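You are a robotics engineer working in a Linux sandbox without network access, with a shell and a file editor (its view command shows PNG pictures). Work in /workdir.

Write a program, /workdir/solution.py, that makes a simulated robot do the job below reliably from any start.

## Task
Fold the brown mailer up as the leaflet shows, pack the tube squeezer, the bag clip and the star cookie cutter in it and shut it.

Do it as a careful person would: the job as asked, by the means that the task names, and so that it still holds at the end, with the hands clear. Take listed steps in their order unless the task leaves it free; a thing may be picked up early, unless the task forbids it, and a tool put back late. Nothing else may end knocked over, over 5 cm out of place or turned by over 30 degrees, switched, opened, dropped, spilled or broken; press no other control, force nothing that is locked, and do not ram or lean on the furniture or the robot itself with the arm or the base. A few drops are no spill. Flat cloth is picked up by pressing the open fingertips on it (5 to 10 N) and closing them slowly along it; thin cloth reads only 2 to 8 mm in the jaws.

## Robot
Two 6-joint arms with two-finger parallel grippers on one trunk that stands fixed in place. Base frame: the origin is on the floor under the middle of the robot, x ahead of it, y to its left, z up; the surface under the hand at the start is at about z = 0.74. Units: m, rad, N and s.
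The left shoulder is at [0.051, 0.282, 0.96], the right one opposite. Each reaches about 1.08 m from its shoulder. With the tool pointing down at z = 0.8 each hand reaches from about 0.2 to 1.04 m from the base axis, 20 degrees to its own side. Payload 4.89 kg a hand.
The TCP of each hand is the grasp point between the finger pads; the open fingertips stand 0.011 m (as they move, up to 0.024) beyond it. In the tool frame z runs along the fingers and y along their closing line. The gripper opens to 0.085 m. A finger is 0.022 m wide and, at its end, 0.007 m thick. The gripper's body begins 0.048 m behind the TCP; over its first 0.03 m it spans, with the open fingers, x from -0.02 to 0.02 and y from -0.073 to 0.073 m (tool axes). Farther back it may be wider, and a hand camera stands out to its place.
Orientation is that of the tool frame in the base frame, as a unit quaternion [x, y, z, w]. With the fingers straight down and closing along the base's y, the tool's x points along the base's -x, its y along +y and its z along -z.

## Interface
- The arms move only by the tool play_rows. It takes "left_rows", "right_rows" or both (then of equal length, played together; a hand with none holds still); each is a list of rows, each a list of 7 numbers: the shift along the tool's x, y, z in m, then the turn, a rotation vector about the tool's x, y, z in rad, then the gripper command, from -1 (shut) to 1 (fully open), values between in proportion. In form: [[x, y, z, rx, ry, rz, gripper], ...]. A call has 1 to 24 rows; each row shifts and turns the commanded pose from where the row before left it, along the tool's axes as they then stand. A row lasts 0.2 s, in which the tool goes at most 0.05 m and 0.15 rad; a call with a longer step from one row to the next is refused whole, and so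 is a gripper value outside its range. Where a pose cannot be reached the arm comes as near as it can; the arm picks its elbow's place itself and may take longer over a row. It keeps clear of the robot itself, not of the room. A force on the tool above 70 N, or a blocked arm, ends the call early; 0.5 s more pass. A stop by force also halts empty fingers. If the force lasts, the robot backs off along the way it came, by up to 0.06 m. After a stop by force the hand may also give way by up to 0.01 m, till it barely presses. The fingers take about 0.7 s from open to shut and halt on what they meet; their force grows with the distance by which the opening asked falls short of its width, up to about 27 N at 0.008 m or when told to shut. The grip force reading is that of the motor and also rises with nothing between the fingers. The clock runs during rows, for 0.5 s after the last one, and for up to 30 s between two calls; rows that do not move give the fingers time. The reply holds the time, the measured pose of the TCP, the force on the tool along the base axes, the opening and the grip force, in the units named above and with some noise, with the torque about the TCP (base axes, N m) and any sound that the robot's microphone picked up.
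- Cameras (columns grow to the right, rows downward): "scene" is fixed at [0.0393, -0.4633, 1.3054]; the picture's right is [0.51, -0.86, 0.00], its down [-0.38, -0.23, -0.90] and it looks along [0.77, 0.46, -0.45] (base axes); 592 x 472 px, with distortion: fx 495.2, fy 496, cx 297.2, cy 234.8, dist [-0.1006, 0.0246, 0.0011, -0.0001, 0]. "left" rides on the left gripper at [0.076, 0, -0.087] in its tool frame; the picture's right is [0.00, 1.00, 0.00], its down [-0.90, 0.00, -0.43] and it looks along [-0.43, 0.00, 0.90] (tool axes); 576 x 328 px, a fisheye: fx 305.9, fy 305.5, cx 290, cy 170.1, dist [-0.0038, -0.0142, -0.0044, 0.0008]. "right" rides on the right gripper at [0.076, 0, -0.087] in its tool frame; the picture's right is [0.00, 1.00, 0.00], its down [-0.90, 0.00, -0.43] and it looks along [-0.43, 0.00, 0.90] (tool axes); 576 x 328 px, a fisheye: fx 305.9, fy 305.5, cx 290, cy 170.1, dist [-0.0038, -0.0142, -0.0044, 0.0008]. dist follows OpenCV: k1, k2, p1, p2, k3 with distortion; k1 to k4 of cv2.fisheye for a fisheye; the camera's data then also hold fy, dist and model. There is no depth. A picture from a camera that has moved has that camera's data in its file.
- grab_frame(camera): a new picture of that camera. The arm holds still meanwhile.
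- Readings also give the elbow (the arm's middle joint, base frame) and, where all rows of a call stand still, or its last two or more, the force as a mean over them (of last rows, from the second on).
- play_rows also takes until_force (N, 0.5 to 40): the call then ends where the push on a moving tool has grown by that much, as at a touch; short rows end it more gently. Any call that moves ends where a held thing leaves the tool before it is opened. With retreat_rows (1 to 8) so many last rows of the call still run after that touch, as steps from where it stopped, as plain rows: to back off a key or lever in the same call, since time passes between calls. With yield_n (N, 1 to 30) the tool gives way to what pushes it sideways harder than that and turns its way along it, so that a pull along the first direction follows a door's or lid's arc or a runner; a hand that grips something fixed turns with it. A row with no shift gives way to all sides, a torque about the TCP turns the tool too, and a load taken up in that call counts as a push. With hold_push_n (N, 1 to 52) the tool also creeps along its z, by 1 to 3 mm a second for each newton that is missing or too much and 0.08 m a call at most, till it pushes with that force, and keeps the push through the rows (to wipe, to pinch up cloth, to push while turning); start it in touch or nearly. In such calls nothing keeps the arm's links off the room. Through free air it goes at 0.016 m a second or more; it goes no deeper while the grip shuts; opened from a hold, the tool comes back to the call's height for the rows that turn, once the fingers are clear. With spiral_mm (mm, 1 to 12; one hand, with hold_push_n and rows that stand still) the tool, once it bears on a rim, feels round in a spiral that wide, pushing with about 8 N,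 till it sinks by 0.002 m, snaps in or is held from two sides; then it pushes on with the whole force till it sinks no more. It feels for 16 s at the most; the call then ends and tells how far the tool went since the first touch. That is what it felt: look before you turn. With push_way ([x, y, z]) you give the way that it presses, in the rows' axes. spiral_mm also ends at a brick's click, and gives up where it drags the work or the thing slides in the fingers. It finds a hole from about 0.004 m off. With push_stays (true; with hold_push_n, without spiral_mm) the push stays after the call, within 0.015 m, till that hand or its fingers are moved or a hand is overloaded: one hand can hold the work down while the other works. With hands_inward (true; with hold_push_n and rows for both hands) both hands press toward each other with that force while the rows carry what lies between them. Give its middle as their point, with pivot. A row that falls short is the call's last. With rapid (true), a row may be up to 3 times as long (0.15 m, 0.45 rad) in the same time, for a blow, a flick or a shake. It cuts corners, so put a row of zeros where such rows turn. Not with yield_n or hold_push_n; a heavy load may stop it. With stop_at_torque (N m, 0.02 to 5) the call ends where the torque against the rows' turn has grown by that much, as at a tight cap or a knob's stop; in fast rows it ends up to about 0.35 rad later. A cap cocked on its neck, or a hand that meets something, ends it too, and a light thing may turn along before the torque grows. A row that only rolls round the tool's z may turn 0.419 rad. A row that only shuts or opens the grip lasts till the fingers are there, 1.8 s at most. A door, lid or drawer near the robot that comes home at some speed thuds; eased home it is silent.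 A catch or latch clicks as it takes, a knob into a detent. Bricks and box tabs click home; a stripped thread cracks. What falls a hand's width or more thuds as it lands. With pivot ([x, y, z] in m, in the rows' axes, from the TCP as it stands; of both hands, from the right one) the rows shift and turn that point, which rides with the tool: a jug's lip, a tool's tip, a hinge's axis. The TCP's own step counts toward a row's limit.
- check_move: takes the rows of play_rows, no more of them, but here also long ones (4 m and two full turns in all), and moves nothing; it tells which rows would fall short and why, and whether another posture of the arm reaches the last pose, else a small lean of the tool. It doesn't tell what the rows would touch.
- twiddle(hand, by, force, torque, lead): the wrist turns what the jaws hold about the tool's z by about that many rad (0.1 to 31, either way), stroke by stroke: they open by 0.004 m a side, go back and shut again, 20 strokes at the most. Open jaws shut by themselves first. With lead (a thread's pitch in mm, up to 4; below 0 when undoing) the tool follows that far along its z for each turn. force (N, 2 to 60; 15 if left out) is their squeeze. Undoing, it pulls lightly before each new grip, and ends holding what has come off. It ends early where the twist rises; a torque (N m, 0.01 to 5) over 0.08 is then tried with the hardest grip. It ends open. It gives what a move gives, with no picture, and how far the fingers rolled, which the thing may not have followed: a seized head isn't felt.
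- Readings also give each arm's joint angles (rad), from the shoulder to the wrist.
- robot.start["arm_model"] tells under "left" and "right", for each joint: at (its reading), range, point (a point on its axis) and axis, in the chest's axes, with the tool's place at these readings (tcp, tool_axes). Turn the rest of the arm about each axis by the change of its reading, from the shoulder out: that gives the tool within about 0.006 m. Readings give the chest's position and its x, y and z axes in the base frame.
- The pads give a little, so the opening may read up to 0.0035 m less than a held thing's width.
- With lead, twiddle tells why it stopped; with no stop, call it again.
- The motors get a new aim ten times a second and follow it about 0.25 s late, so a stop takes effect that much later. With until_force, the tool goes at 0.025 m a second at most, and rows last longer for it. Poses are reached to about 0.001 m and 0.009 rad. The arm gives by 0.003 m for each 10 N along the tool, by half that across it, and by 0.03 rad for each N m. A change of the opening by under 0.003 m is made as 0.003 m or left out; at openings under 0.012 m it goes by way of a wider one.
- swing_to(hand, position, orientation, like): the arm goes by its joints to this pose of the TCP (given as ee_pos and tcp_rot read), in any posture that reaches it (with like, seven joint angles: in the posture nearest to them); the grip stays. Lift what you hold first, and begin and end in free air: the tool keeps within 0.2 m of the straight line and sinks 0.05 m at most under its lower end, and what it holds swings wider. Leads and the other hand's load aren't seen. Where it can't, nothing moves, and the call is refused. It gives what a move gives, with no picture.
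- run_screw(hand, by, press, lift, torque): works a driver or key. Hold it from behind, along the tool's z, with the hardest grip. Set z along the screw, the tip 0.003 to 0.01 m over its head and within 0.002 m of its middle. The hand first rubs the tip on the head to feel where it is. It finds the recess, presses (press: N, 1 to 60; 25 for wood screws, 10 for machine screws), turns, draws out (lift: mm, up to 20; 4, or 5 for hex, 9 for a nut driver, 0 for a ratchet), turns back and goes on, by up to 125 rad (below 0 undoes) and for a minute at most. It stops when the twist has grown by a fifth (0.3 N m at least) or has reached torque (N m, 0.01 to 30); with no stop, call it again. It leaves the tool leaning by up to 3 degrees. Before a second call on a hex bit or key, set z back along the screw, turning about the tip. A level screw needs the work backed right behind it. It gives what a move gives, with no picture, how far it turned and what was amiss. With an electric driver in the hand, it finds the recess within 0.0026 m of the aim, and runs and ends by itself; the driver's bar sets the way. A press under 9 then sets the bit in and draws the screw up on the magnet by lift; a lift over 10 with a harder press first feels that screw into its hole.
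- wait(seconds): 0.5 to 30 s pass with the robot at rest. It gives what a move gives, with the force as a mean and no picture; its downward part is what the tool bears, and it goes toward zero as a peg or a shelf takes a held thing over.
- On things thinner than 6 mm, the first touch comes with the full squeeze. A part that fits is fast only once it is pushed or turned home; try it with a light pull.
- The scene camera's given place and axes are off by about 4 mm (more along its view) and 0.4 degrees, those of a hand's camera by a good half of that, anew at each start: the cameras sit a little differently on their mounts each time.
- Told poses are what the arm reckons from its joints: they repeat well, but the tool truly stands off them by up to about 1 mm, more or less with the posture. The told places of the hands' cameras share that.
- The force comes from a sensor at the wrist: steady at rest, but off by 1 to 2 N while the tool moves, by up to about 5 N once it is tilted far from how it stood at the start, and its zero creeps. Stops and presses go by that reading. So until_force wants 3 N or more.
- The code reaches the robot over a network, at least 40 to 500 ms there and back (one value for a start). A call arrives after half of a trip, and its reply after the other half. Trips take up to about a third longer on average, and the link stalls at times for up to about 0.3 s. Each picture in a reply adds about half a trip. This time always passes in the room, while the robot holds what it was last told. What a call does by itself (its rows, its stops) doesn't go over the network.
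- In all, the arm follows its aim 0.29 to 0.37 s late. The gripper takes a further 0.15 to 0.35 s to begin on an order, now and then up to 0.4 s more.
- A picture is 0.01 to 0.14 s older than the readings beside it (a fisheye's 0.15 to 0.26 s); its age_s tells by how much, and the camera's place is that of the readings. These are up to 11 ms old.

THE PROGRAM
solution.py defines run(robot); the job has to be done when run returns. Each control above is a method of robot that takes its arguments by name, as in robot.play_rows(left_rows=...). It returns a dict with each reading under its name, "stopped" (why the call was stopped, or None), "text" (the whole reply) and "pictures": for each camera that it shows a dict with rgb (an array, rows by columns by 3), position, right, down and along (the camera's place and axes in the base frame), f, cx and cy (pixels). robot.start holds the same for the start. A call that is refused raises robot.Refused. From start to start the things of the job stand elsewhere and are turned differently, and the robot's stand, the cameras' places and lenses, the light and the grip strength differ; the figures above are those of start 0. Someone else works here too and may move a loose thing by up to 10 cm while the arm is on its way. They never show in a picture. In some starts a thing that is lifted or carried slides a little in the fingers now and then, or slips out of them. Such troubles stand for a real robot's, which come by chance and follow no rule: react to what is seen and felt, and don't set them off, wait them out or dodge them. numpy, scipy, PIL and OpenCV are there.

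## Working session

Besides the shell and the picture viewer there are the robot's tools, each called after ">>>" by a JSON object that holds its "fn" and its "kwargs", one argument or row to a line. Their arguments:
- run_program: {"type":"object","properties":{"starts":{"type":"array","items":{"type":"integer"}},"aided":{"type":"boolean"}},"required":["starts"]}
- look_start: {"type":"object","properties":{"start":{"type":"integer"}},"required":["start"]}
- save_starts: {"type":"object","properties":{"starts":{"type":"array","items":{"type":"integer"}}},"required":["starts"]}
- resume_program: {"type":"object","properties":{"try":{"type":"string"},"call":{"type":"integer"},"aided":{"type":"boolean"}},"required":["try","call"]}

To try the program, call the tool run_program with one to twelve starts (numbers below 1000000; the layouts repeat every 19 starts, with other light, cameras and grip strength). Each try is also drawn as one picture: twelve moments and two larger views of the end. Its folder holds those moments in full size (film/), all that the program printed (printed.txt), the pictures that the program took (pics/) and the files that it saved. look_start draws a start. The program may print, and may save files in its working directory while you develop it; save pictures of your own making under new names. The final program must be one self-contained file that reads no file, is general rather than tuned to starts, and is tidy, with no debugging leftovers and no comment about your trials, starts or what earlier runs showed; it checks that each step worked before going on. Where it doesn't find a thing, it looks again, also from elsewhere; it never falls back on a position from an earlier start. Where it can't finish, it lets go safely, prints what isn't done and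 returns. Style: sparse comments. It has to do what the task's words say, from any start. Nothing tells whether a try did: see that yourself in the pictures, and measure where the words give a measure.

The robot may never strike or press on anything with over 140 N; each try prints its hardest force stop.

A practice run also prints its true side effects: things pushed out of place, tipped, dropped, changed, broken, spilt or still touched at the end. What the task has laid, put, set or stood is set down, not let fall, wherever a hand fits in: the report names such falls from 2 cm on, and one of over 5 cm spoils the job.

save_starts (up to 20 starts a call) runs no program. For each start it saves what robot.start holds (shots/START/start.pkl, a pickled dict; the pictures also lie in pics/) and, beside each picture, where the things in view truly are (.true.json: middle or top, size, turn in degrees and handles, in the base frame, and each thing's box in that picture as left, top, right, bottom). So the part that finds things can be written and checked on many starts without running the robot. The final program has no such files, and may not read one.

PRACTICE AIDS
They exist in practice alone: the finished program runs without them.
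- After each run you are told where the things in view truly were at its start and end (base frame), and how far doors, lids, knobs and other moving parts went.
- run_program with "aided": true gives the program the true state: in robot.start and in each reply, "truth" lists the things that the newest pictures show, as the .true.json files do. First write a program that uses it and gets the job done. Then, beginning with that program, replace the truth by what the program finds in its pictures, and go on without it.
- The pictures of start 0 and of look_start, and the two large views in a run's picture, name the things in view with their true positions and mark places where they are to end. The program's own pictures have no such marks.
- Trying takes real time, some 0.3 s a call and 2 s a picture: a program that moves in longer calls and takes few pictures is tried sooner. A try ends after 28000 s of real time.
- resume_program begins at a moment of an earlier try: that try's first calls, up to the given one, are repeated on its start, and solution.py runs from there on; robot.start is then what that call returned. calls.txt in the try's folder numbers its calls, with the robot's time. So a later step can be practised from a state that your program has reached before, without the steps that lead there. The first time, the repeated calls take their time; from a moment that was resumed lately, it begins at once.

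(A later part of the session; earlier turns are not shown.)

>>> {"fn": "run_program", "kwargs": {
  "starts": [143,144,145,146,147,148,149,150,151,152]
}}

```text
start 143: the program ran to its end; ended at 1040 s after 441 calls; force stops 0; side effects: none; picture: runs/068_start143/film.png
truly, at the start (base frame, m): brown mailer middle [0.528, 0.024, 0.741], turned -97.0 degrees; tube squeezer middle [0.598, -0.262, 0.748], turned -103.0 degrees; brown mailer inside top [0.532, 0.023, 0.743], turned -97.0 degrees; bag clip middle [0.601, 0.336, 0.748], turned -73.0 degrees; star cookie cutter middle [0.688, 0.19, 0.748], turned -95.0 degrees; brown mailer right inner wall middle [0.504, -0.168, 0.741], turned to -0.0 degrees (shut 90.0, open 0.0); brown mailer right wall top middle [0.508, -0.135, 0.741], turned to -0.0 degrees (shut 90.0, open 0.0); brown mailer right outer wall middle [0.512, -0.1, 0.741], turned to -0.0 degrees (shut 90.0, open 0.0); brown mailer right back ear middle [0.595, -0.098, 0.741], turned to 0.0 degrees (shut 90.0, open 0.0); brown mailer right front ear middle [0.433, -0.077, 0.741], turned to 0.0 degrees (shut 90.0, open 0.0); brown mailer right lid wing middle [0.678, -0.101, 0.742], turned to 0.0 degrees (shut 90.0, open 0.0); brown mailer left inner wall middle [0.552, 0.216, 0.741], turned to -0.0 degrees (shut 90.0, open 0.0); brown mailer back wall middle [0.61, 0.013, 0.741], turned to -0.0 degrees (shut 90.0, open 0.0); brown mailer left wall top middle [0.548, 0.182, 0.741], turned to -0.0 degrees (shut 90.0, open 0.0); brown mailer left outer wall middle [0.544, 0.148, 0.741], turned to -0.0 degrees (shut 90.0, open 0.0); brown mailer front wall middle [0.446, 0.034, 0.741], turned to 0.0 degrees (shut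 90.0, open 0.0)
truly, at the end (base frame, m): brown mailer left wall top middle [0.513, 0.21, 0.804], turned to 92.8 degrees (shut 90.0, open 0.0); brown mailer right wall top middle [0.509, 0.03, 0.804], turned to 93.0 degrees (shut 90.0, open 0.0); brown mailer left lid wing middle [0.514, 0.2, 0.779], turned to 95.2 degrees (shut 90.0, open 0.0); brown mailer right lid wing middle [0.511, 0.04, 0.779], turned to 94.3 degrees (shut 90.0, open 0.0); brown mailer left outer wall middle [0.513, 0.214, 0.773], turned to 89.6 degrees (shut 90.0, open 0.0); brown mailer left inner wall middle [0.512, 0.207, 0.774], turned to 86.5 degrees (shut 90.0, open 0.0); brown mailer right outer wall middle [0.509, 0.027, 0.773], turned to 89.6 degrees (shut 90.0, open 0.0); brown mailer right inner wall middle [0.509, 0.034, 0.773], turned to 86.3 degrees (shut 90.0, open 0.0); brown mailer lid middle [0.511, 0.12, 0.802], turned to 91.5 degrees (shut 90.0, open 0.0); brown mailer back wall middle [0.562, 0.119, 0.773], turned to 91.1 degrees (shut 90.0, open 0.0); brown mailer tuck flap middle [0.462, 0.121, 0.772], turned to 88.1 degrees (shut 90.0, open 0.0); brown mailer front wall middle [0.459, 0.121, 0.773], turned to 89.2 degrees (shut 90.0, open 0.0); leaflet middle [0.895, -0.254, 0.873], turned -87.0 degrees
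truly, parts that move: brown mailer right inner wall turns from 90 (shut) to 0 (open) degrees: -0 at the start, -0 to 121.7 on the way, 86.3 at the end; brown mailer right wall top turns from 90 (shut) to 0 (open) degrees: -0 at the start, -0.2 to 94.1 on the way, 93 at the end; brown mailer right outer wall turns from 90 (shut) to 0 (open) degrees: -0 at the start, -0 to 90.4 on the way, 89.6 at the end; brown mailer right back ear turns from 90 (shut) to 0 (open) degrees: 0 at the start, -26.8 to 151.4 on the way, 89.5 at the end; brown mailer right front ear turns from 90 (shut) to 0 (open) degrees: 0 at the start, -25.2 to 150.2 on the way, 89.4 at the end; brown mailer right lid wing turns from 90 (shut) to 0 (open) degrees: 0 at the start, 0 to 160.9 on the way, 94.3 at the end; brown mailer left inner wall turns from 90 (shut) to 0 (open) degrees: -0 at the start, -0 to 120.5 on the way, 86.5 at the end; brown mailer back wall turns from 90 (shut) to 0 (open) degrees: -0 at the start, -0 to 146.1 on the way, 91.1 at the end

start 144: the program ran to its end; ended at 983 s after 433 calls; force stops 0; side effects: none; picture: runs/068_start144/film.png
truly, at the start (base frame, m): brown mailer middle [0.731, -0.002, 0.741], turned -70.0 degrees; tube squeezer middle [0.733, -0.471, 0.748], turned -116.0 degrees; brown mailer inside top [0.735, -0.001, 0.743], turned -70.0 degrees; bag clip middle [0.812, 0.244, 0.748], turned -11.0 degrees; star cookie cutter middle [0.672, 0.323, 0.748], turned -69.0 degrees; brown mailer right front ear middle [0.692, -0.135, 0.741], turned to -0.0 degrees (shut 90.0, open 0.0); brown mailer left inner wall middle [0.666, 0.18, 0.741], turned to -0.0 degrees (shut 90.0, open 0.0); brown mailer right inner wall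 middle [0.796, -0.184, 0.741], turned to -0.0 degrees (shut 90.0, open 0.0); brown mailer right wall top middle [0.785, -0.153, 0.741], turned to -0.0 degrees (shut 90.0, open 0.0); brown mailer left wall top middle [0.677, 0.148, 0.741], turned to -0.0 degrees (shut 90.0, open 0.0); brown mailer right outer wall middle [0.773, -0.12, 0.741], turned to -0.0 degrees (shut 90.0, open 0.0); brown mailer front wall middle [0.653, -0.03, 0.741], turned to 0.0 degrees (shut 90.0, open 0.0); brown mailer left outer wall middle [0.689, 0.116, 0.741], turned to -0.0 degrees (shut 90.0, open 0.0); brown mailer left front ear middle [0.616, 0.076, 0.741], turned to -0.0 degrees (shut 90.0, open 0.0); brown mailer left back ear middle [0.77, 0.131, 0.741], turned to 0.0 degrees (shut 90.0, open 0.0); brown mailer right back ear middle [0.846, -0.08, 0.741], turned to 0.0 degrees (shut 90.0, open 0.0)
truly, at the end (base frame, m): brown mailer left wall top middle [0.663, 0.212, 0.804], turned to 92.7 degrees (shut 90.0, open 0.0); brown mailer right wall top middle [0.662, 0.032, 0.804], turned to 93.2 degrees (shut 90.0, open 0.0); brown mailer left lid wing middle [0.664, 0.202, 0.779], turned to 94.6 degrees (shut 90.0, open 0.0); brown mailer right lid wing middle [0.663, 0.042, 0.779], turned to 94.1 degrees (shut 90.0, open 0.0); brown mailer left outer wall middle [0.663, 0.216, 0.773], turned to 89.6 degrees (shut 90.0, open 0.0); brown mailer right outer wall middle [0.662, 0.029, 0.773], turned to 89.6 degrees (shut 90.0, open 0.0); brown mailer left inner wall middle [0.663, 0.209, 0.774], turned to 86.6 degrees (shut 90.0, open 0.0); brown mailer right inner wall middle [0.662, 0.036, 0.773], turned to 86.2 degrees (shut 90.0, open 0.0); brown mailer lid middle [0.662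, 0.122, 0.802], turned to 91.5 degrees (shut 90.0, open 0.0); brown mailer back wall middle [0.713, 0.122, 0.773], turned to 91.1 degrees (shut 90.0, open 0.0); brown mailer front wall middle [0.61, 0.122, 0.773], turned to 89.3 degrees (shut 90.0, open 0.0)
truly, parts that move: brown mailer right front ear turns from 90 (shut) to 0 (open) degrees: -0 at the start, -22.6 to 154.1 on the way, 89.4 at the end; brown mailer left inner wall turns from 90 (shut) to 0 (open) degrees: -0 at the start, -0 to 120.6 on the way, 86.6 at the end; brown mailer right inner wall turns from 90 (shut) to 0 (open) degrees: -0 at the start, -0 to 118.8 on the way, 86.2 at the end; brown mailer right wall top turns from 90 (shut) to 0 (open) degrees: -0 at the start, -0 to 94 on the way, 93.2 at the end; brown mailer left wall top turns from 90 (shut) to 0 (open) degrees: -0 at the start, -0 to 94.8 on the way, 92.7 at the end; brown mailer right outer wall turns from 90 (shut) to 0 (open) degrees: -0 at the start, -0.1 to 90.4 on the way, 89.6 at the end; brown mailer front wall turns from 90 (shut) to 0 (open) degrees: 0 at the start, 0 to 144.6 on the way, 89.3 at the end; brown mailer left outer wall turns from 90 (shut) to 0 (open) degrees: -0 at the start, -0.1 to 90.4 on the way, 89.6 at the end

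start 145: the program ran to its end; ended at 997 s after 411 calls; force stops 0; side effects: none; picture: runs/068_start145/film.png
truly, at the start (base frame, m): brown mailer middle [0.67, -0.006, 0.741], turned -9.0 degrees; tube squeezer middle [0.583, -0.348, 0.748], turned -159.0 degrees; brown mailer inside top [0.671, -0.002, 0.743], turned -9.0 degrees; bag clip middle [0.635, 0.315, 0.748], turned 16.0 degrees; star cookie cutter middle [0.488, 0.187, 0.748], turned -64.0 degrees; brown mailer front wall middle [0.657, -0.087, 0.741], turned to 0.0 degrees (shut 90.0, open 0.0); brown mailer left lid wing middle [0.593, 0.173, 0.741], turned to 0.0 degrees (shut 90.0, open 0.0); brown mailer left front ear middle [0.546, -0.068, 0.741], turned to -0.0 degrees (shut 90.0, open 0.0); brown mailer tuck flap middle [0.71, 0.233, 0.741], turned to -0.0 degrees (shut 90.0, open 0.0); brown mailer lid middle [0.697, 0.156, 0.741], turned to -0.0 degrees (shut 90.0, open 0.0); brown mailer left back ear middle [0.573, 0.093, 0.741], turned to 0.0 degrees (shut 90.0, open 0.0); brown mailer right front ear middle [0.768, -0.105, 0.741], turned to -0.0 degrees (shut 90.0, open 0.0); brown mailer back wall middle [0.684, 0.076, 0.741], turned to -0.0 degrees (shut 90.0, open 0.0); brown mailer left outer wall middle [0.547, 0.014, 0.741], turned to -0.0 degrees (shut 90.0, open 0.0); brown mailer left wall top middle [0.513, 0.02, 0.741], turned to -0.0 degrees (shut 90.0, open 0.0); brown mailer right lid wing middle [0.801, 0.139, 0.741], turned to 0.0 degrees (shut 90.0, open 0.0)
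truly, at the end (base frame, m): brown mailer left wall top middle [0.517, 0.213, 0.804], turned to 92.4 degrees (shut 90.0, open 0.0); brown mailer right wall top middle [0.516, 0.032, 0.804], turned to 93.5 degrees (shut 90.0, open 0.0); brown mailer left lid wing middle [0.519, 0.202, 0.779], turned to 97.2 degrees (shut 90.0, open 0.0); brown mailer right lid wing middle [0.518, 0.043, 0.779], turned to 95.0 degrees (shut 90.0, open 0.0); brown mailer left outer wall middle [0.517, 0.216, 0.773], turned to 89.6 degrees (shut 90.0, open 0.0); brown mailer left inner wall middle [0.517, 0.209, 0.774], turned to 86.9 degrees (shut 90.0, open 0.0); brown mailer right outer wall middle [0.516, 0.029, 0.773], turned to 89.6 degrees (shut 90.0, open 0.0); brown mailer right inner wall middle [0.516, 0.036, 0.773], turned to 85.8 degrees (shut 90.0, open 0.0); brown mailer lid middle [0.517, 0.123, 0.802], turned to 91.5 degrees (shut 90.0, open 0.0); brown mailer back wall middle [0.567, 0.122, 0.773], turned to 91.1 degrees (shut 90.0, open 0.0); brown mailer tuck flap middle [0.468, 0.123, 0.772], turned to 88.1 degrees (shut 90.0, open 0.0); brown mailer front wall middle [0.465, 0.123, 0.773], turned to 89.2 degrees (shut 90.0, open 0.0)
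truly, parts that move: brown mailer front wall turns from 90 (shut) to 0 (open) degrees: 0 at the start, 0 to 144.6 on the way, 89.2 at the end; brown mailer left lid wing turns from 90 (shut) to 0 (open) degrees: 0 at the start, -0.3 to 164.3 on the way, 97.2 at the end; brown mailer left front ear turns from 90 (shut) to 0 (open) degrees: -0 at the start, -22.6 to 153.5 on the way, 89.4 at the end; brown mailer tuck flap turns from 90 (shut) to 0 (open) degrees: -0 at the start, -0 to 112.3 on the way, 88.1 at the end; brown mailer lid turns from 90 (shut) to 0 (open) degrees: -0 at the start, -73.7 to 91.5 on the way, 91.5 at the end; brown mailer left back ear turns from 90 (shut) to 0 (open) degrees: 0 at the start, -24.4 to 150 on the way, 89.5 at the end; brown mailer right front ear turns from 90 (shut) to 0 (open) degrees: -0 at the start, -22.6 to 151.5 on the way, 89.4 at the end; brown mailer back wall turns from 90 (shut) to 0 (open) degrees: -0 at the start, -0 to 145.2 on the way, 91.1 at the end

start 146: the program ran to its end; ended at 1085 s after 447 calls; force stops 0; side effects: none; picture: runs/068_start146/film.png
truly, at the start (base frame, m): brown mailer middle [0.702, 0.0, 0.741], turned -162.0 degrees; tube squeezer middle [0.602, -0.3, 0.748], turned -56.0 degrees; brown mailer inside top [0.704, -0.004, 0.743], turned -162.0 degrees; bag clip middle [0.795, 0.231, 0.748], turned -60.0 degrees; star cookie cutter middle [0.684, 0.215, 0.748], turned 73.0 degrees; brown mailer right back ear middle [0.621, -0.113, 0.741], turned to 0.0 degrees (shut 90.0, open 0.0); brown mailer right inner wall middle [0.518, -0.061, 0.741], turned to -0.0 degrees (shut 90.0, open 0.0); brown mailer right wall top middle [0.551, -0.051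, 0.741], turned to -0.0 degrees (shut 90.0, open 0.0); brown mailer right front ear middle [0.57, 0.042, 0.741], turned to -0.0 degrees (shut 90.0, open 0.0); brown mailer right lid wing middle [0.654, -0.189, 0.741], turned to 0.0 degrees (shut 90.0, open 0.0); brown mailer right outer wall middle [0.584, -0.04, 0.741], turned to -0.0 degrees (shut 90.0, open 0.0); brown mailer front wall middle [0.676, 0.078, 0.741], turned to 0.0 degrees (shut 90.0, open 0.0); brown mailer back wall middle [0.728, -0.079, 0.741], turned to -0.0 degrees (shut 90.0, open 0.0); brown mailer lid middle [0.754, -0.157, 0.741], turned to -0.0 degrees (shut 90.0, open 0.0); brown mailer left front ear middle [0.784, 0.112, 0.741], turned to -0.0 degrees (shut 90.0, open 0.0); brown mailer tuck flap middle [0.778, -0.23, 0.741], turned to -0.0 degrees (shut 90.0, open 0.0)
truly, at the end (base frame, m): brown mailer left wall top middle [0.615, 0.212, 0.804], turned to 92.1 degrees (shut 90.0, open 0.0); brown mailer right wall top middle [0.613, 0.032, 0.804], turned to 93.5 degrees (shut 90.0, open 0.0); brown mailer left lid wing middle [0.616, 0.202, 0.779], turned to 94.9 degrees (shut 90.0, open 0.0); brown mailer right lid wing middle [0.615, 0.041, 0.779], turned to 93.2 degrees (shut 90.0, open 0.0); brown mailer left outer wall middle [0.615, 0.215, 0.773], turned to 89.6 degrees (shut 90.0, open 0.0); brown mailer left inner wall middle [0.615, 0.208, 0.774], turned to 87.2 degrees (shut 90.0, open 0.0); brown mailer right outer wall middle [0.613, 0.028, 0.773], turned to 89.6 degrees (shut 90.0, open 0.0); brown mailer right inner wall middle [0.614, 0.035, 0.773], turned to 85.9 degrees (shut 90.0, open 0.0); brown mailer lid middle [0.615, 0.122, 0.802], turned to 91.5 degrees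 (shut 90.0, open 0.0); brown mailer back wall middle [0.665, 0.121, 0.773], turned to 91.1 degrees (shut 90.0, open 0.0); brown mailer tuck flap middle [0.565, 0.122, 0.772], turned to 88.1 degrees (shut 90.0, open 0.0); brown mailer front wall middle [0.562, 0.122, 0.773], turned to 89.3 degrees (shut 90.0, open 0.0)
truly, parts that move: brown mailer right back ear turns from 90 (shut) to 0 (open) degrees: 0 at the start, -27.6 to 149.6 on the way, 89.5 at the end; brown mailer right inner wall turns from 90 (shut) to 0 (open) degrees: -0 at the start, -0 to 119.5 on the way, 85.9 at the end; brown mailer right wall top turns from 90 (shut) to 0 (open) degrees: -0 at the start, -0.1 to 94.4 on the way, 93.5 at the end; brown mailer right front ear turns from 90 (shut) to 0 (open) degrees: -0 at the start, -21.6 to 149 on the way, 89.4 at the end; brown mailer right lid wing turns from 90 (shut) to 0 (open) degrees: 0 at the start, 0 to 160.3 on the way, 93.2 at the end; brown mailer right outer wall turns from 90 (shut) to 0 (open) degrees: -0 at the start, -0 to 90.4 on the way, 89.6 at the end; brown mailer front wall turns from 90 (shut) to 0 (open) degrees: 0 at the start, -0.1 to 144.2 on the way, 89.3 at the end; brown mailer back wall turns from 90 (shut) to 0 (open) degrees: -0 at the start, -0 to 146.4 on the way, 91.1 at the end

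start 147: the program ran to its end; ended at 1022 s after 447 calls; force stops 0; side effects: none; picture: runs/068_start147/film.png
truly, at the start (base frame, m): brown mailer middle [0.5, -0.061, 0.741], turned -141.0 degrees; tube squeezer middle [0.458, -0.422, 0.748], turned 104.0 degrees; brown mailer inside top [0.502, -0.064, 0.743], turned -141.0 degrees; bag clip middle [0.661, 0.201, 0.748], turned 145.0 degrees; star cookie cutter middle [0.466, 0.251, 0.748], turned -73.0 degrees; brown mailer right lid wing middle [0.521, -0.255, 0.741], turned to 0.0 degrees (shut 90.0, open 0.0); brown mailer lid middle [0.603, -0.189, 0.741], turned to -0.0 degrees (shut 90.0, open 0.0); brown mailer right back ear middle [0.463, -0.195, 0.741], turned to 0.0 degrees (shut 90.0, open 0.0); brown mailer tuck flap middle [0.651, -0.25, 0.741], turned to -0.0 degrees (shut 90.0, open 0.0); brown mailer back wall middle [0.552, -0.126, 0.741], turned to -0.0 degrees (shut 90.0, open 0.0); brown mailer right outer wall middle [0.402, -0.14, 0.741], turned to -0.0 degrees (shut 90.0, open 0.0); brown mailer right wall top middle [0.375, -0.161, 0.741], turned to -0.0 degrees (shut 90.0, open 0.0); brown mailer right inner wall middle [0.349, -0.183, 0.741], turned to -0.0 degrees (shut 90.0, open 0.0); brown mailer left lid wing middle [0.684, -0.123, 0.741], turned to 0.0 degrees (shut 90.0, open 0.0); brown mailer left back ear middle [0.638, -0.054, 0.741], turned to 0.0 degrees (shut 90.0, open 0.0); brown mailer left inner wall middle [0.651, 0.06, 0.741], turned to -0.0 degrees (shut 90.0, open 0.0)
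truly, at the end (base frame, m): brown mailer right wall top middle [0.489, 0.033, 0.804], turned to 93.1 degrees (shut 90.0, open 0.0); brown mailer left wall top middle [0.488, 0.214, 0.804], turned to 92.5 degrees (shut 90.0, open 0.0); brown mailer right lid wing middle [0.49, 0.043, 0.779], turned to 94.2 degrees (shut 90.0, open 0.0); brown mailer left lid wing middle [0.489, 0.204, 0.779], turned to 95.2 degrees (shut 90.0, open 0.0); brown mailer right outer wall middle [0.489, 0.03, 0.773], turned to 89.6 degrees (shut 90.0, open 0.0); brown mailer left outer wall middle [0.488, 0.217, 0.773], turned to 89.6 degrees (shut 90.0, open 0.0); brown mailer right inner wall middle [0.489, 0.037, 0.773], turned to 86.3 degrees (shut 90.0, open 0.0); brown mailer left inner wall middle [0.488, 0.21, 0.774], turned to 86.8 degrees (shut 90.0, open 0.0); brown mailer lid middle [0.489, 0.124, 0.802], turned to 91.5 degrees (shut 90.0, open 0.0); brown mailer back wall middle [0.539, 0.124, 0.773], turned to 91.1 degrees (shut 90.0, open 0.0); brown mailer front wall middle [0.436, 0.123, 0.773], turned to 89.3 degrees (shut 90.0, open 0.0)
truly, parts that move: brown mailer right lid wing turns from 90 (shut) to 0 (open) degrees: 0 at the start, 0 to 161.6 on the way, 94.2 at the end; brown mailer lid turns from 90 (shut) to 0 (open) degrees: -0 at the start, -75.7 to 91.5 on the way, 91.5 at the end; brown mailer right back ear turns from 90 (shut) to 0 (open) degrees: 0 at the start, -27.9 to 150.3 on the way, 89.5 at the end; brown mailer tuck flap turns from 90 (shut) to 0 (open) degrees: -0 at the start, -0 to 114.3 on the way, 88.1 at the end; brown mailer back wall turns from 90 (shut) to 0 (open) degrees: -0 at the start, -0 to 146.8 on the way, 91.1 at the end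; brown mailer right outer wall turns from 90 (shut) to 0 (open) degrees: -0 at the start, -0.1 to 90.4 on the way, 89.6 at the end; brown mailer right wall top turns from 90 (shut) to 0 (open) degrees: -0 at the start, -0.2 to 94 on the way, 93.1 at the end; brown mailer right inner wall turns from 90 (shut) to 0 (open) degrees: -0 at the start, -0 to 122.3 on the way, 86.3 at the end

start 148: the program ran to its end; ended at 1007 s after 431 calls; force stops 0; side effects: none; picture: runs/068_start148/film.png
truly, at the start (base frame, m): brown mailer middle [0.812, 0.021, 0.741], turned 104.0 degrees; tube squeezer middle [0.576, -0.439, 0.748], turned 58.0 degrees; brown mailer inside top [0.808, 0.02, 0.743], turned 104.0 degrees; bag clip middle [0.748, 0.333, 0.748], turned -84.0 degrees; star cookie cutter middle [0.564, 0.279, 0.748], turned 115.0 degrees; brown mailer left lid wing middle [0.678, -0.121, 0.741], turned to 0.0 degrees (shut 90.0, open 0.0); brown mailer tuck flap middle [0.577, -0.038, 0.741], turned to -0.0 degrees (shut 90.0, open 0.0); brown mailer lid middle [0.652, -0.019, 0.741], turned to -0.0 degrees (shut 90.0, open 0.0); brown mailer left back ear middle [0.76, -0.108, 0.741], turned to 0.0 degrees (shut 90.0, open 0.0); brown mailer back wall middle [0.731, 0.001, 0.741], turned to -0.0 degrees (shut 90.0, open 0.0); brown mailer right lid wing middle [0.627, 0.083, 0.741], turned to 0.0 degrees (shut 90.0, open 0.0); brown mailer left outer wall middle [0.842, -0.1, 0.741], turned to -0.0 degrees (shut 90.0, open 0.0); brown mailer left wall top middle [0.851, -0.134, 0.741], turned to -0.0 degrees (shut 90.0, open 0.0); brown mailer right inner wall middle [0.765, 0.209, 0.741], turned to -0.0 degrees (shut 90.0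, open 0.0); brown mailer left inner wall middle [0.859, -0.167, 0.741], turned to -0.0 degrees (shut 90.0, open 0.0); brown mailer right wall top middle [0.773, 0.176, 0.741], turned to -0.0 degrees (shut 90.0, open 0.0)
truly, at the end (base frame, m): brown mailer middle [0.573, 0.124, 0.741], turned -86.0 degrees; brown mailer right wall top middle [0.58, 0.034, 0.804], turned to 93.2 degrees (shut 90.0, open 0.0); brown mailer left wall top middle [0.567, 0.214, 0.804], turned to 93.0 degrees (shut 90.0, open 0.0); brown mailer right lid wing middle [0.581, 0.044, 0.779], turned to 93.2 degrees (shut 90.0, open 0.0); brown mailer left lid wing middle [0.569, 0.204, 0.779], turned to 95.2 degrees (shut 90.0, open 0.0); brown mailer right outer wall middle [0.58, 0.031, 0.773], turned to 89.6 degrees (shut 90.0, open 0.0); brown mailer right inner wall middle [0.58, 0.038, 0.773], turned to 86.1 degrees (shut 90.0, open 0.0); brown mailer left outer wall middle [0.567, 0.217, 0.773], turned to 89.6 degrees (shut 90.0, open 0.0); brown mailer left inner wall middle [0.567, 0.21, 0.773], turned to 86.3 degrees (shut 90.0, open 0.0); brown mailer lid middle [0.574, 0.124, 0.802], turned to 91.5 degrees (shut 90.0, open 0.0); brown mailer back wall middle [0.624, 0.128, 0.773], turned to 91.1 degrees (shut 90.0, open 0.0); brown mailer tuck flap middle [0.525, 0.121, 0.772], turned to 88.1 degrees (shut 90.0, open 0.0); brown mailer front wall middle [0.522, 0.12, 0.773], turned to 89.2 degrees (shut 90.0, open 0.0)
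truly, parts that move: brown mailer left lid wing turns from 90 (shut) to 0 (open) degrees: 0 at the start, -0.6 to 162 on the way, 95.2 at the end; brown mailer tuck flap turns from 90 (shut) to 0 (open) degrees: -0 at the start, -0 to 116.1 on the way, 88.1 at the end; brown mailer lid turns from 90 (shut) to 0 (open) degrees: -0 at the start, -75.4 to 91.5 on the way, 91.5 at the end; brown mailer left back ear turns from 90 (shut) to 0 (open) degrees: 0 at the start, -24.9 to 149.3 on the way, 89.5 at the end; brown mailer back wall turns from 90 (shut) to 0 (open) degrees: -0 at the start, -0 to 145.4 on the way, 91.1 at the end; brown mailer right lid wing turns from 90 (shut) to 0 (open) degrees: 0 at the start, 0 to 159.7 on the way, 93.2 at the end; brown mailer left outer wall turns from 90 (shut) to 0 (open) degrees: -0 at the start, -0.1 to 90.4 on the way, 89.6 at the end; brown mailer left wall top turns from 90 (shut) to 0 (open) degrees: -0 at the start, -0.4 to 94.9 on the way, 93 at the end

start 149: the program ran to its end; ended at 1024 s after 423 calls; force stops 0; side effects: none; picture: runs/068_start149/film.png
truly, at the start (base frame, m): brown mailer middle [0.652, 0.1, 0.741], turned -69.0 degrees; tube squeezer middle [0.598, -0.244, 0.748], turned 96.0 degrees; brown mailer inside top [0.655, 0.101, 0.743], turned -69.0 degrees; bag clip middle [0.532, 0.409, 0.748], turned 154.0 degrees; star cookie cutter middle [0.636, 0.385, 0.748], turned 50.0 degrees; brown mailer left inner wall middle [0.583, 0.281, 0.741], turned to -0.0 degrees (shut 90.0, open 0.0); brown mailer left wall top middle [0.595, 0.249, 0.741], turned to -0.0 degrees (shut 90.0, open 0.0); brown mailer left outer wall middle [0.608, 0.217, 0.741],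 turned to -0.0 degrees (shut 90.0, open 0.0); brown mailer left front ear middle [0.536, 0.176, 0.741], turned to -0.0 degrees (shut 90.0, open 0.0); brown mailer left back ear middle [0.688, 0.234, 0.741], turned to 0.0 degrees (shut 90.0, open 0.0); brown mailer right front ear middle [0.615, -0.034, 0.741], turned to -0.0 degrees (shut 90.0, open 0.0); brown mailer left lid wing middle [0.768, 0.256, 0.741], turned to 0.0 degrees (shut 90.0, open 0.0); brown mailer right inner wall middle [0.72, -0.082, 0.741], turned to -0.0 degrees (shut 90.0, open 0.0); brown mailer right wall top middle [0.708, -0.05, 0.741], turned to -0.0 degrees (shut 90.0, open 0.0); brown mailer right outer wall middle [0.696, -0.017, 0.741], turned to -0.0 degrees (shut 90.0, open 0.0); brown mailer front wall middle [0.574, 0.07, 0.741], turned to 0.0 degrees (shut 90.0, open 0.0)
truly, at the end (base frame, m): brown mailer middle [0.568, 0.125, 0.741], turned -90.0 degrees; brown mailer right wall top middle [0.568, 0.034, 0.804], turned to 93.1 degrees (shut 90.0, open 0.0); brown mailer left wall top middle [0.568, 0.215, 0.804], turned to 93.1 degrees (shut 90.0, open 0.0); brown mailer right lid wing middle [0.57, 0.045, 0.779], turned to 94.9 degrees (shut 90.0, open 0.0); brown mailer left lid wing middle [0.57, 0.204, 0.779], turned to 95.5 degrees (shut 90.0, open 0.0); brown mailer right outer wall middle [0.568, 0.031, 0.773], turned to 89.6 degrees (shut 90.0, open 0.0); brown mailer left outer wall middle [0.568, 0.218, 0.773], turned to 89.6 degrees (shut 90.0, open 0.0); brown mailer right inner wall middle [0.568, 0.038, 0.773], turned to 86.2 degrees (shut 90.0, open 0.0); brown mailer left inner wall middle [0.568, 0.211, 0.773], turned to 86.2 degrees (shut 90.0, open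 0.0); brown mailer lid middle [0.569, 0.125, 0.802], turned to 91.5 degrees (shut 90.0, open 0.0); brown mailer back wall middle [0.619, 0.125, 0.773], turned to 91.1 degrees (shut 90.0, open 0.0); brown mailer front wall middle [0.516, 0.124, 0.773], turned to 89.2 degrees (shut 90.0, open 0.0)
truly, parts that move: brown mailer left inner wall turns from 90 (shut) to 0 (open) degrees: -0 at the start, -0 to 120.2 on the way, 86.2 at the end; brown mailer left wall top turns from 90 (shut) to 0 (open) degrees: -0 at the start, -0 to 94.9 on the way, 93.1 at the end; brown mailer left outer wall turns from 90 (shut) to 0 (open) degrees: -0 at the start, -0 to 90.4 on the way, 89.6 at the end; brown mailer left front ear turns from 90 (shut) to 0 (open) degrees: -0 at the start, -21.4 to 151.4 on the way, 89.4 at the end; brown mailer left back ear turns from 90 (shut) to 0 (open) degrees: 0 at the start, -27.9 to 148.9 on the way, 89.5 at the end; brown mailer right front ear turns from 90 (shut) to 0 (open) degrees: -0 at the start, -21.4 to 154.8 on the way, 89.5 at the end; brown mailer left lid wing turns from 90 (shut) to 0 (open) degrees: 0 at the start, -0.3 to 162.3 on the way, 95.5 at the end; brown mailer right inner wall turns from 90 (shut) to 0 (open) degrees: -0 at the start, -0 to 121.7 on the way, 86.2 at the end

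start 150: the program ran to its end; ended at 1056 s after 437 calls; force stops 0; side effects: none; picture: runs/068_start150/film.png
truly, at the start (base frame, m): brown mailer middle [0.657, 0.11, 0.741], turned -62.0 degrees; tube squeezer middle [0.621, -0.107, 0.748], turned 29.0 degrees; brown mailer inside top [0.661, 0.112, 0.743], turned -62.0 degrees; bag clip middle [0.657, 0.408, 0.748], turned -126.0 degrees; star cookie cutter middle [0.509, 0.404, 0.748], turned 161.0 degrees; brown mailer right front ear middle [0.639, -0.027, 0.741], turned to -0.0 degrees (shut 90.0, open 0.0); brown mailer front wall middle [0.584, 0.071, 0.741], turned to 0.0 degrees (shut 90.0, open 0.0); brown mailer right outer wall middle [0.717, 0.0, 0.741], turned to -0.0 degrees (shut 90.0, open 0.0); brown mailer right wall top middle [0.733, -0.03, 0.741], turned to -0.0 degrees (shut 90.0, open 0.0); brown mailer left front ear middle [0.532, 0.171, 0.741], turned to -0.0 degrees (shut 90.0, open 0.0); brown mailer right inner wall middle [0.749, -0.06, 0.741], turned to -0.0 degrees (shut 90.0, open 0.0); brown mailer right back ear middle [0.782, 0.05, 0.741], turned to 0.0 degrees (shut 90.0, open 0.0); brown mailer back wall middle [0.73, 0.15, 0.741], turned to -0.0 degrees (shut 90.0, open 0.0); brown mailer left outer wall middle [0.598, 0.22, 0.741], turned to -0.0 degrees (shut 90.0, open 0.0); brown mailer left wall top middle [0.581, 0.251, 0.741], turned to -0.0 degrees (shut 90.0, open 0.0); brown mailer left inner wall middle [0.565, 0.281, 0.741], turned to -0.0 degrees (shut 90.0, open 0.0)
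truly, at the end (base frame, m): brown mailer right wall top middle [0.524, 0.032, 0.804], turned to 93.1 degrees (shut 90.0, open 0.0); brown mailer left wall top middle [0.517, 0.213, 0.804], turned to 92.8 degrees (shut 90.0, open 0.0); brown mailer right lid wing middle [0.525, 0.043, 0.779], turned to 95.8 degrees (shut 90.0, open 0.0); brown mailer left lid wing middle [0.519, 0.202, 0.779], turned to 95.5 degrees (shut 90.0, open 0.0); brown mailer right outer wall middle [0.524, 0.029, 0.773], turned to 89.6 degrees (shut 90.0, open 0.0); brown mailer left outer wall middle [0.517, 0.216, 0.773], turned to 89.6 degrees (shut 90.0, open 0.0); brown mailer right inner wall middle [0.524, 0.036, 0.773], turned to 86.2 degrees (shut 90.0, open 0.0); brown mailer left inner wall middle [0.518, 0.209, 0.774], turned to 86.6 degrees (shut 90.0, open 0.0); brown mailer lid middle [0.521, 0.123, 0.802], turned to 91.5 degrees (shut 90.0, open 0.0); brown mailer back wall middle [0.571, 0.124, 0.773], turned to 91.1 degrees (shut 90.0, open 0.0); brown mailer front wall middle [0.469, 0.121, 0.773], turned to 89.2 degrees (shut 90.0, open 0.0)
truly, parts that move: brown mailer right front ear turns from 90 (shut) to 0 (open) degrees: -0 at the start, -23.5 to 157.4 on the way, 89.7 at the end; brown mailer front wall turns from 90 (shut) to 0 (open) degrees: 0 at the start, 0 to 144.9 on the way, 89.2 at the end; brown mailer right outer wall turns from 90 (shut) to 0 (open) degrees: -0 at the start, -0.1 to 90.4 on the way, 89.6 at the end; brown mailer right wall top turns from 90 (shut) to 0 (open) degrees: -0 at the start, -0 to 94.3 on the way, 93.1 at the end; brown mailer left front ear turns from 90 (shut) to 0 (open) degrees: -0 at the start, -23.5 to 151.2 on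 the way, 89.4 at the end; brown mailer right inner wall turns from 90 (shut) to 0 (open) degrees: -0 at the start, -0 to 120.8 on the way, 86.2 at the end; brown mailer right back ear turns from 90 (shut) to 0 (open) degrees: 0 at the start, -27.9 to 150.8 on the way, 89.5 at the end; brown mailer back wall turns from 90 (shut) to 0 (open) degrees: -0 at the start, -0 to 146.9 on the way, 91.1 at the end

start 151: the program ran to its end; ended at 1080 s after 457 calls; force stops 0; side effects: none; picture: runs/068_start151/film.png
truly, at the start (base frame, m): brown mailer middle [0.735, 0.143, 0.741], turned 49.0 degrees; tube squeezer middle [0.71, -0.164, 0.748], turned 0.0 degrees; brown mailer inside top [0.732, 0.145, 0.743], turned 49.0 degrees; bag clip middle [0.721, 0.436, 0.748], turned -168.0 degrees; star cookie cutter middle [0.764, 0.368, 0.748], turned 7.0 degrees; brown mailer left inner wall middle [0.609, -0.004, 0.741], turned to -0.0 degrees (shut 90.0, open 0.0); brown mailer left wall top middle [0.631, 0.021, 0.741], turned to -0.0 degrees (shut 90.0, open 0.0); brown mailer left outer wall middle [0.653, 0.048, 0.741], turned to -0.0 degrees (shut 90.0, open 0.0); brown mailer tuck flap middle [0.551, 0.3, 0.741], turned to -0.0 degrees (shut 90.0, open 0.0); brown mailer right lid wing middle [0.679, 0.329, 0.741], turned to 0.0 degrees (shut 90.0, open 0.0); brown mailer left back ear middle [0.6, 0.11, 0.741], turned to 0.0 degrees (shut 90.0, open 0.0); brown mailer left front ear middle [0.723, 0.004, 0.741], turned to -0.0 degrees (shut 90.0, open 0.0); brown mailer lid middle [0.61, 0.25, 0.741], turned to -0.0 degrees (shut 90.0, open 0.0); brown mailer left lid wing middle [0.542, 0.17, 0.741], turned to 0.0 degrees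 (shut 90.0, open 0.0); brown mailer right back ear middle [0.746, 0.281, 0.741], turned to 0.0 degrees (shut 90.0, open 0.0); brown mailer back wall middle [0.672, 0.197, 0.741], turned to -0.0 degrees (shut 90.0, open 0.0)
truly, at the end (base frame, m): brown mailer left wall top middle [0.617, 0.178, 0.804], turned to 92.3 degrees (shut 90.0, open 0.0); brown mailer right wall top middle [0.609, -0.002, 0.804], turned to 92.6 degrees (shut 90.0, open 0.0); brown mailer left lid wing middle [0.618, 0.168, 0.779], turned to 93.4 degrees (shut 90.0, open 0.0); brown mailer left outer wall middle [0.617, 0.181, 0.773], turned to 89.6 degrees (shut 90.0, open 0.0); brown mailer right lid wing middle [0.611, 0.008, 0.779], turned to 94.1 degrees (shut 90.0, open 0.0); brown mailer left inner wall middle [0.617, 0.174, 0.774], turned to 87.1 degrees (shut 90.0, open 0.0); brown mailer right outer wall middle [0.609, -0.006, 0.773], turned to 89.6 degrees (shut 90.0, open 0.0); brown mailer right inner wall middle [0.61, 0.002, 0.774], turned to 86.8 degrees (shut 90.0, open 0.0); brown mailer lid middle [0.614, 0.088, 0.802], turned to 91.5 degrees (shut 90.0, open 0.0); brown mailer back wall middle [0.664, 0.086, 0.773], turned to 91.1 degrees (shut 90.0, open 0.0); brown mailer front wall middle [0.561, 0.09, 0.773], turned to 89.3 degrees (shut 90.0, open 0.0); leaflet middle [1.038, -0.161, 0.873], turned -102.0 degrees
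truly, parts that move: brown mailer left inner wall turns from 90 (shut) to 0 (open) degrees: -0 at the start, -0 to 122.2 on the way, 87.1 at the end; brown mailer left wall top turns from 90 (shut) to 0 (open) degrees: -0 at the start, -0 to 94.9 on the way, 92.3 at the end; brown mailer left outer wall turns from 90 (shut) to 0 (open) degrees: -0 at the start, -0 to 90.5 on the way, 89.6 at the end; brown mailer tuck flap turns from 90 (shut) to 0 (open) degrees: -0 at the start, -0 to 112.2 on the way, 88.1 at the end; brown mailer right lid wing turns from 90 (shut) to 0 (open) degrees: 0 at the start, 0 to 160.5 on the way, 94.1 at the end; brown mailer left back ear turns from 90 (shut) to 0 (open) degrees: 0 at the start, -27.9 to 147.8 on the way, 89.5 at the end; brown mailer left front ear turns from 90 (shut) to 0 (open) degrees: -0 at the start, -19 to 151.9 on the way, 89.4 at the end; brown mailer lid turns from 90 (shut) to 0 (open) degrees: -0 at the start, -76.5 to 91.5 on the way, 91.5 at the end

start 152: the program ran to its end; ended at 988 s after 453 calls; force stops 0; side effects: none; picture: runs/068_start152/film.png
truly, at the start (base frame, m): brown mailer middle [0.743, -0.037, 0.741], turned -118.0 degrees; tube squeezer middle [0.766, -0.257, 0.748], turned -93.0 degrees; brown mailer inside top [0.746, -0.039, 0.743], turned -118.0 degrees; bag clip middle [0.793, 0.292, 0.748], turned -39.0 degrees; star cookie cutter middle [0.709, 0.412, 0.748], turned -161.0 degrees; brown mailer right inner wall middle [0.651, -0.207, 0.741], turned to -0.0 degrees (shut 90.0, open 0.0); brown mailer right wall top middle [0.667, -0.177, 0.741], turned to -0.0 degrees (shut 90.0, open 0.0); brown mailer right outer wall middle [0.683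, -0.147, 0.741], turned to -0.0 degrees (shut 90.0, open 0.0); brown mailer right back ear middle [0.761, -0.174, 0.741], turned to 0.0 degrees (shut 90.0, open 0.0); brown mailer right front ear middle [0.618, -0.097, 0.741], turned to -0.0 degrees (shut 90.0, open 0.0); brown mailer right lid wing middle [0.837, -0.207, 0.741], turned to 0.0 degrees (shut 90.0, open 0.0); brown mailer back wall middle [0.816, -0.076, 0.741], turned to -0.0 degrees (shut 90.0, open 0.0); brown mailer front wall middle [0.67, 0.003, 0.741], turned to 0.0 degrees (shut 90.0, open 0.0); brown mailer lid middle [0.887, -0.115, 0.741], turned to -0.0 degrees (shut 90.0, open 0.0); brown mailer left front ear middle [0.724, 0.101, 0.741], turned to -0.0 degrees (shut 90.0, open 0.0); brown mailer tuck flap middle [0.956, -0.152, 0.741], turned to -0.0 degrees (shut 90.0, open 0.0)
truly, at the end (base frame, m): brown mailer left wall top middle [0.663, 0.213, 0.804], turned to 92.9 degrees (shut 90.0, open 0.0); brown mailer right wall top middle [0.661, 0.032, 0.804], turned to 93.7 degrees (shut 90.0, open 0.0); brown mailer left lid wing middle [0.665, 0.203, 0.779], turned to 94.0 degrees (shut 90.0, open 0.0); brown mailer right lid wing middle [0.663, 0.042, 0.779], turned to 94.3 degrees (shut 90.0, open 0.0); brown mailer left outer wall middle [0.663, 0.216, 0.773], turned to 89.6 degrees (shut 90.0, open 0.0); brown mailer left inner wall middle [0.663, 0.209, 0.774], turned to 86.4 degrees (shut 90.0, open 0.0); brown mailer right outer wall middle [0.661, 0.029, 0.773], turned to 89.6 degrees (shut 90.0, open 0.0); brown mailer right inner wall middle [0.661, 0.036, 0.773], turned to 85.7 degrees (shut 90.0, open 0.0); brown mailer lid middle [0.663, 0.122, 0.802], turned to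 91.5 degrees (shut 90.0, open 0.0); brown mailer back wall middle [0.713, 0.122, 0.773], turned to 91.1 degrees (shut 90.0, open 0.0); brown mailer front wall middle [0.61, 0.123, 0.773], turned to 89.2 degrees (shut 90.0, open 0.0)
truly, parts that move: brown mailer right inner wall turns from 90 (shut) to 0 (open) degrees: -0 at the start, -0 to 110.4 on the way, 85.7 at the end; brown mailer right wall top turns from 90 (shut) to 0 (open) degrees: -0 at the start, -0 to 94.2 on the way, 93.7 at the end; brown mailer right outer wall turns from 90 (shut) to 0 (open) degrees: -0 at the start, -0 to 90.4 on the way, 89.6 at the end; brown mailer right back ear turns from 90 (shut) to 0 (open) degrees: 0 at the start, -23.6 to 148.8 on the way, 89.5 at the end; brown mailer right front ear turns from 90 (shut) to 0 (open) degrees: -0 at the start, -22.2 to 152.1 on the way, 89.4 at the end; brown mailer right lid wing turns from 90 (shut) to 0 (open) degrees: 0 at the start, 0 to 161.5 on the way, 94.3 at the end; brown mailer back wall turns from 90 (shut) to 0 (open) degrees: -0 at the start, -0 to 145 on the way, 91.1 at the end; brown mailer front wall turns from 90 (shut) to 0 (open) degrees: 0 at the start, 0 to 144.5 on the way, 89.2 at the end
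```

```bash
cd /workdir && python3 w/mosaic056.py 068; for d in runs/068_*; do echo $d $(wc -c < $d/printed.txt); cat $d/printed.txt; done; cat w/mosaic056.py; head -30 runs/068_start143/calls.txt
```

```text
runs/068_start143 0
runs/068_start144 0
runs/068_start145 0
runs/068_start146 0
runs/068_start147 0
runs/068_start148 0
runs/068_start149 0
runs/068_start150 0
runs/068_start151 0
runs/068_start152 0
import sys, glob, json, os, numpy as np, cv2
run = sys.argv[1]
dirs = sorted(glob.glob(f"runs/{run}_start*"))
ins, ends = [], []
for d in dirs:
    js = sorted(glob.glob(d + "/pics/*_left.json"), key=lambda p: int(os.path.basename(p).split("_")[0]))
    low = [j for j in js if json.load(open(j))["position"][2] < 0.99]
    im = cv2.imread(low[-1][:-5] + ".png")[:, 88:488].copy()
    cv2.putText(im, d[-3:] + " " + os.path.basename(low[-1])[:3], (5, 20), 0, 0.6, (0, 255, 255), 2)
    ins.append(im)
    f = sorted(glob.glob(d + "/film/11_*.png"))[0]
    im = cv2.imread(f)
    h, w = im.shape[:2]
    im = cv2.resize(im, (400, int(400 * h / w)))
    cv2.putText(im, d[-3:], (5, 20), 0, 0.6, (0, 255, 255), 2)
    ends.append(im)
def grid(ims, n=4):
    ims = ims + [np.zeros_like(ims[0])] * (-len(ims) % n)
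    return np.vstack([np.hstack(ims[i:i + n]) for i in range(0, len(ims), n)])
cv2.imwrite(f"w/inside_{run}.png", grid(ins))
cv2.imwrite(f"w/ends_{run}.png", grid(ends))
1 2.5 s play_rows
2 2.7 s grab_frame
3 3.1 s grab_frame
4 5.6 s play_rows
5 5.8 s grab_frame
6 6.2 s grab_frame
7 12.2 s play_rows
8 12.4 s grab_frame
9 12.7 s grab_frame
10 17.0 s play_rows
11 17.2 s grab_frame
12 17.5 s grab_frame
13 21.6 s play_rows
14 21.9 s grab_frame
15 26.0 s play_rows
16 26.2 s grab_frame
17 32.6 s play_rows
18 32.8 s grab_frame
19 34.8 s play_rows
20 36.8 s play_rows
21 39.3 s play_rows
22 42.9 s play_rows
23 43.1 s grab_frame
24 45.0 s play_rows
25 47.1 s play_rows
26 49.1 s play_rows
27 51.3 s play_rows
28 51.5 s grab_frame
29 55.7 s play_rows
30 59.4 s play_rows
```

View /workdir/w/inside_068.png

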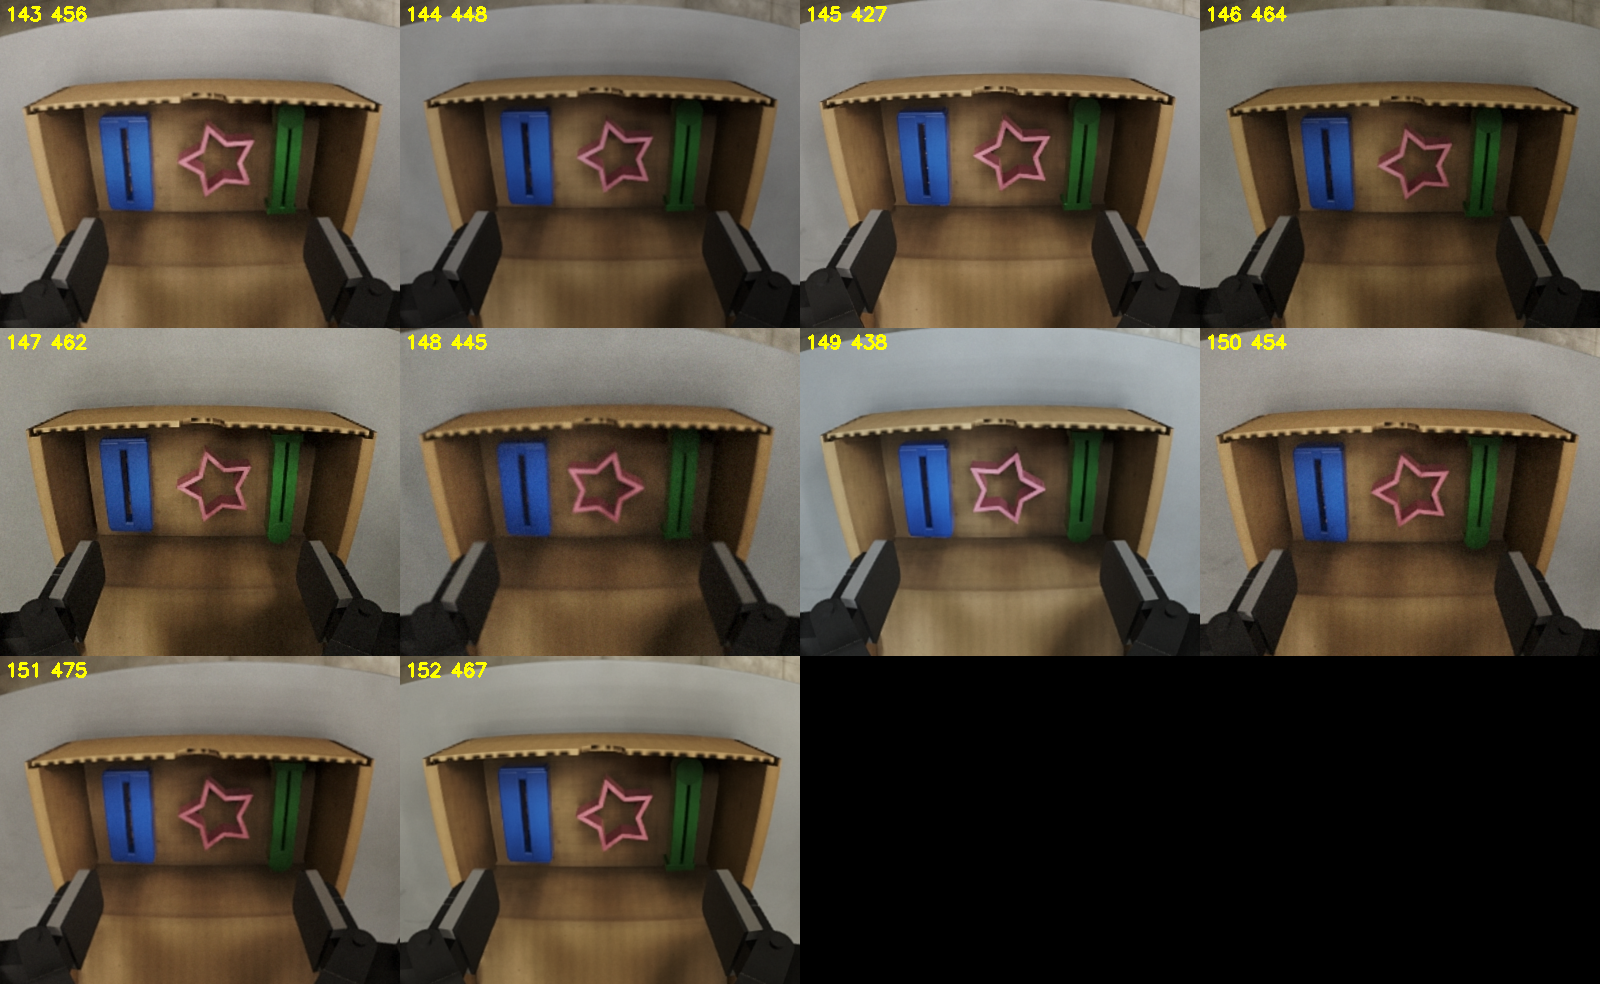

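View /workdir/w/ends_068.png

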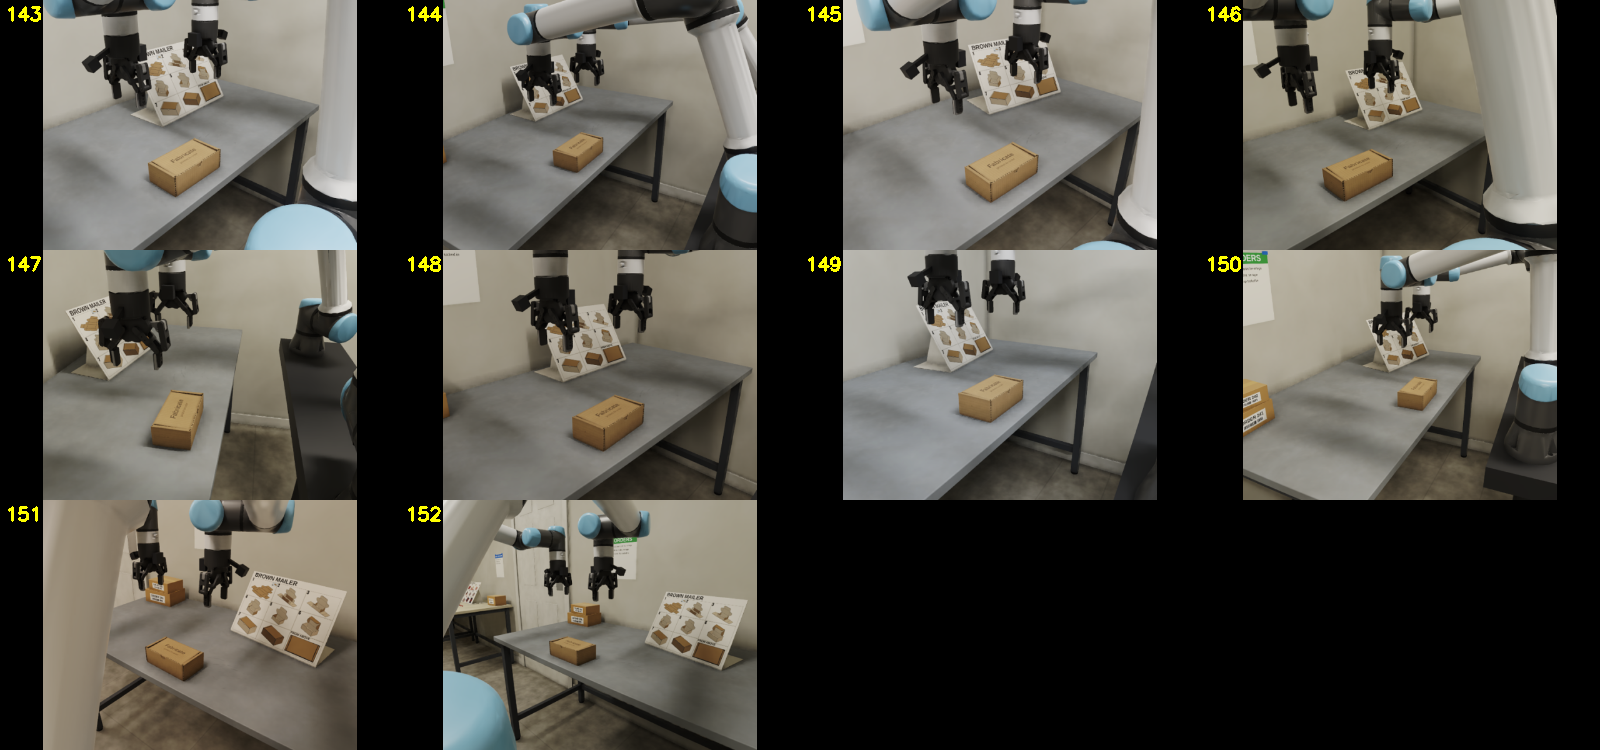

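```bash
cd /workdir && for d in runs/068_*; do echo -n "$d: "; awk '$4=="wait"{printf "%d ", $1-p; p=$1} END{print "| end", $1-p}' $d/calls.txt; done
```

```text
runs/068_start143: 102 5 23 5 9 27 5 19 5 18 6 48 6 30 16 91 12 8 | end 6
runs/068_start144: 93 5 24 5 9 26 5 20 5 19 6 53 6 31 16 84 12 8 | end 6
runs/068_start145: 81 5 22 5 9 26 5 19 5 17 6 45 6 27 16 91 12 8 | end 6
runs/068_start146: 112 5 23 5 9 27 5 19 5 17 6 50 6 32 16 84 12 8 | end 6
runs/068_start147: 118 5 23 5 9 26 5 18 5 18 6 47 6 30 15 84 13 8 | end 6
runs/068_start148: 97 5 24 5 9 26 5 19 5 19 6 50 6 28 16 84 12 9 | end 6
runs/068_start149: 91 5 24 5 9 26 5 19 5 20 6 46 6 29 16 85 12 8 | end 6
runs/068_start150: 104 5 23 5 9 26 5 19 5 18 6 48 6 33 16 83 12 8 | end 6
runs/068_start151: 89 5 27 5 9 27 5 19 5 20 6 46 6 30 16 116 12 8 | end 6
runs/068_start152: 119 5 24 5 9 27 5 19 5 17 6 52 6 28 16 84 12 8 | end 6
```

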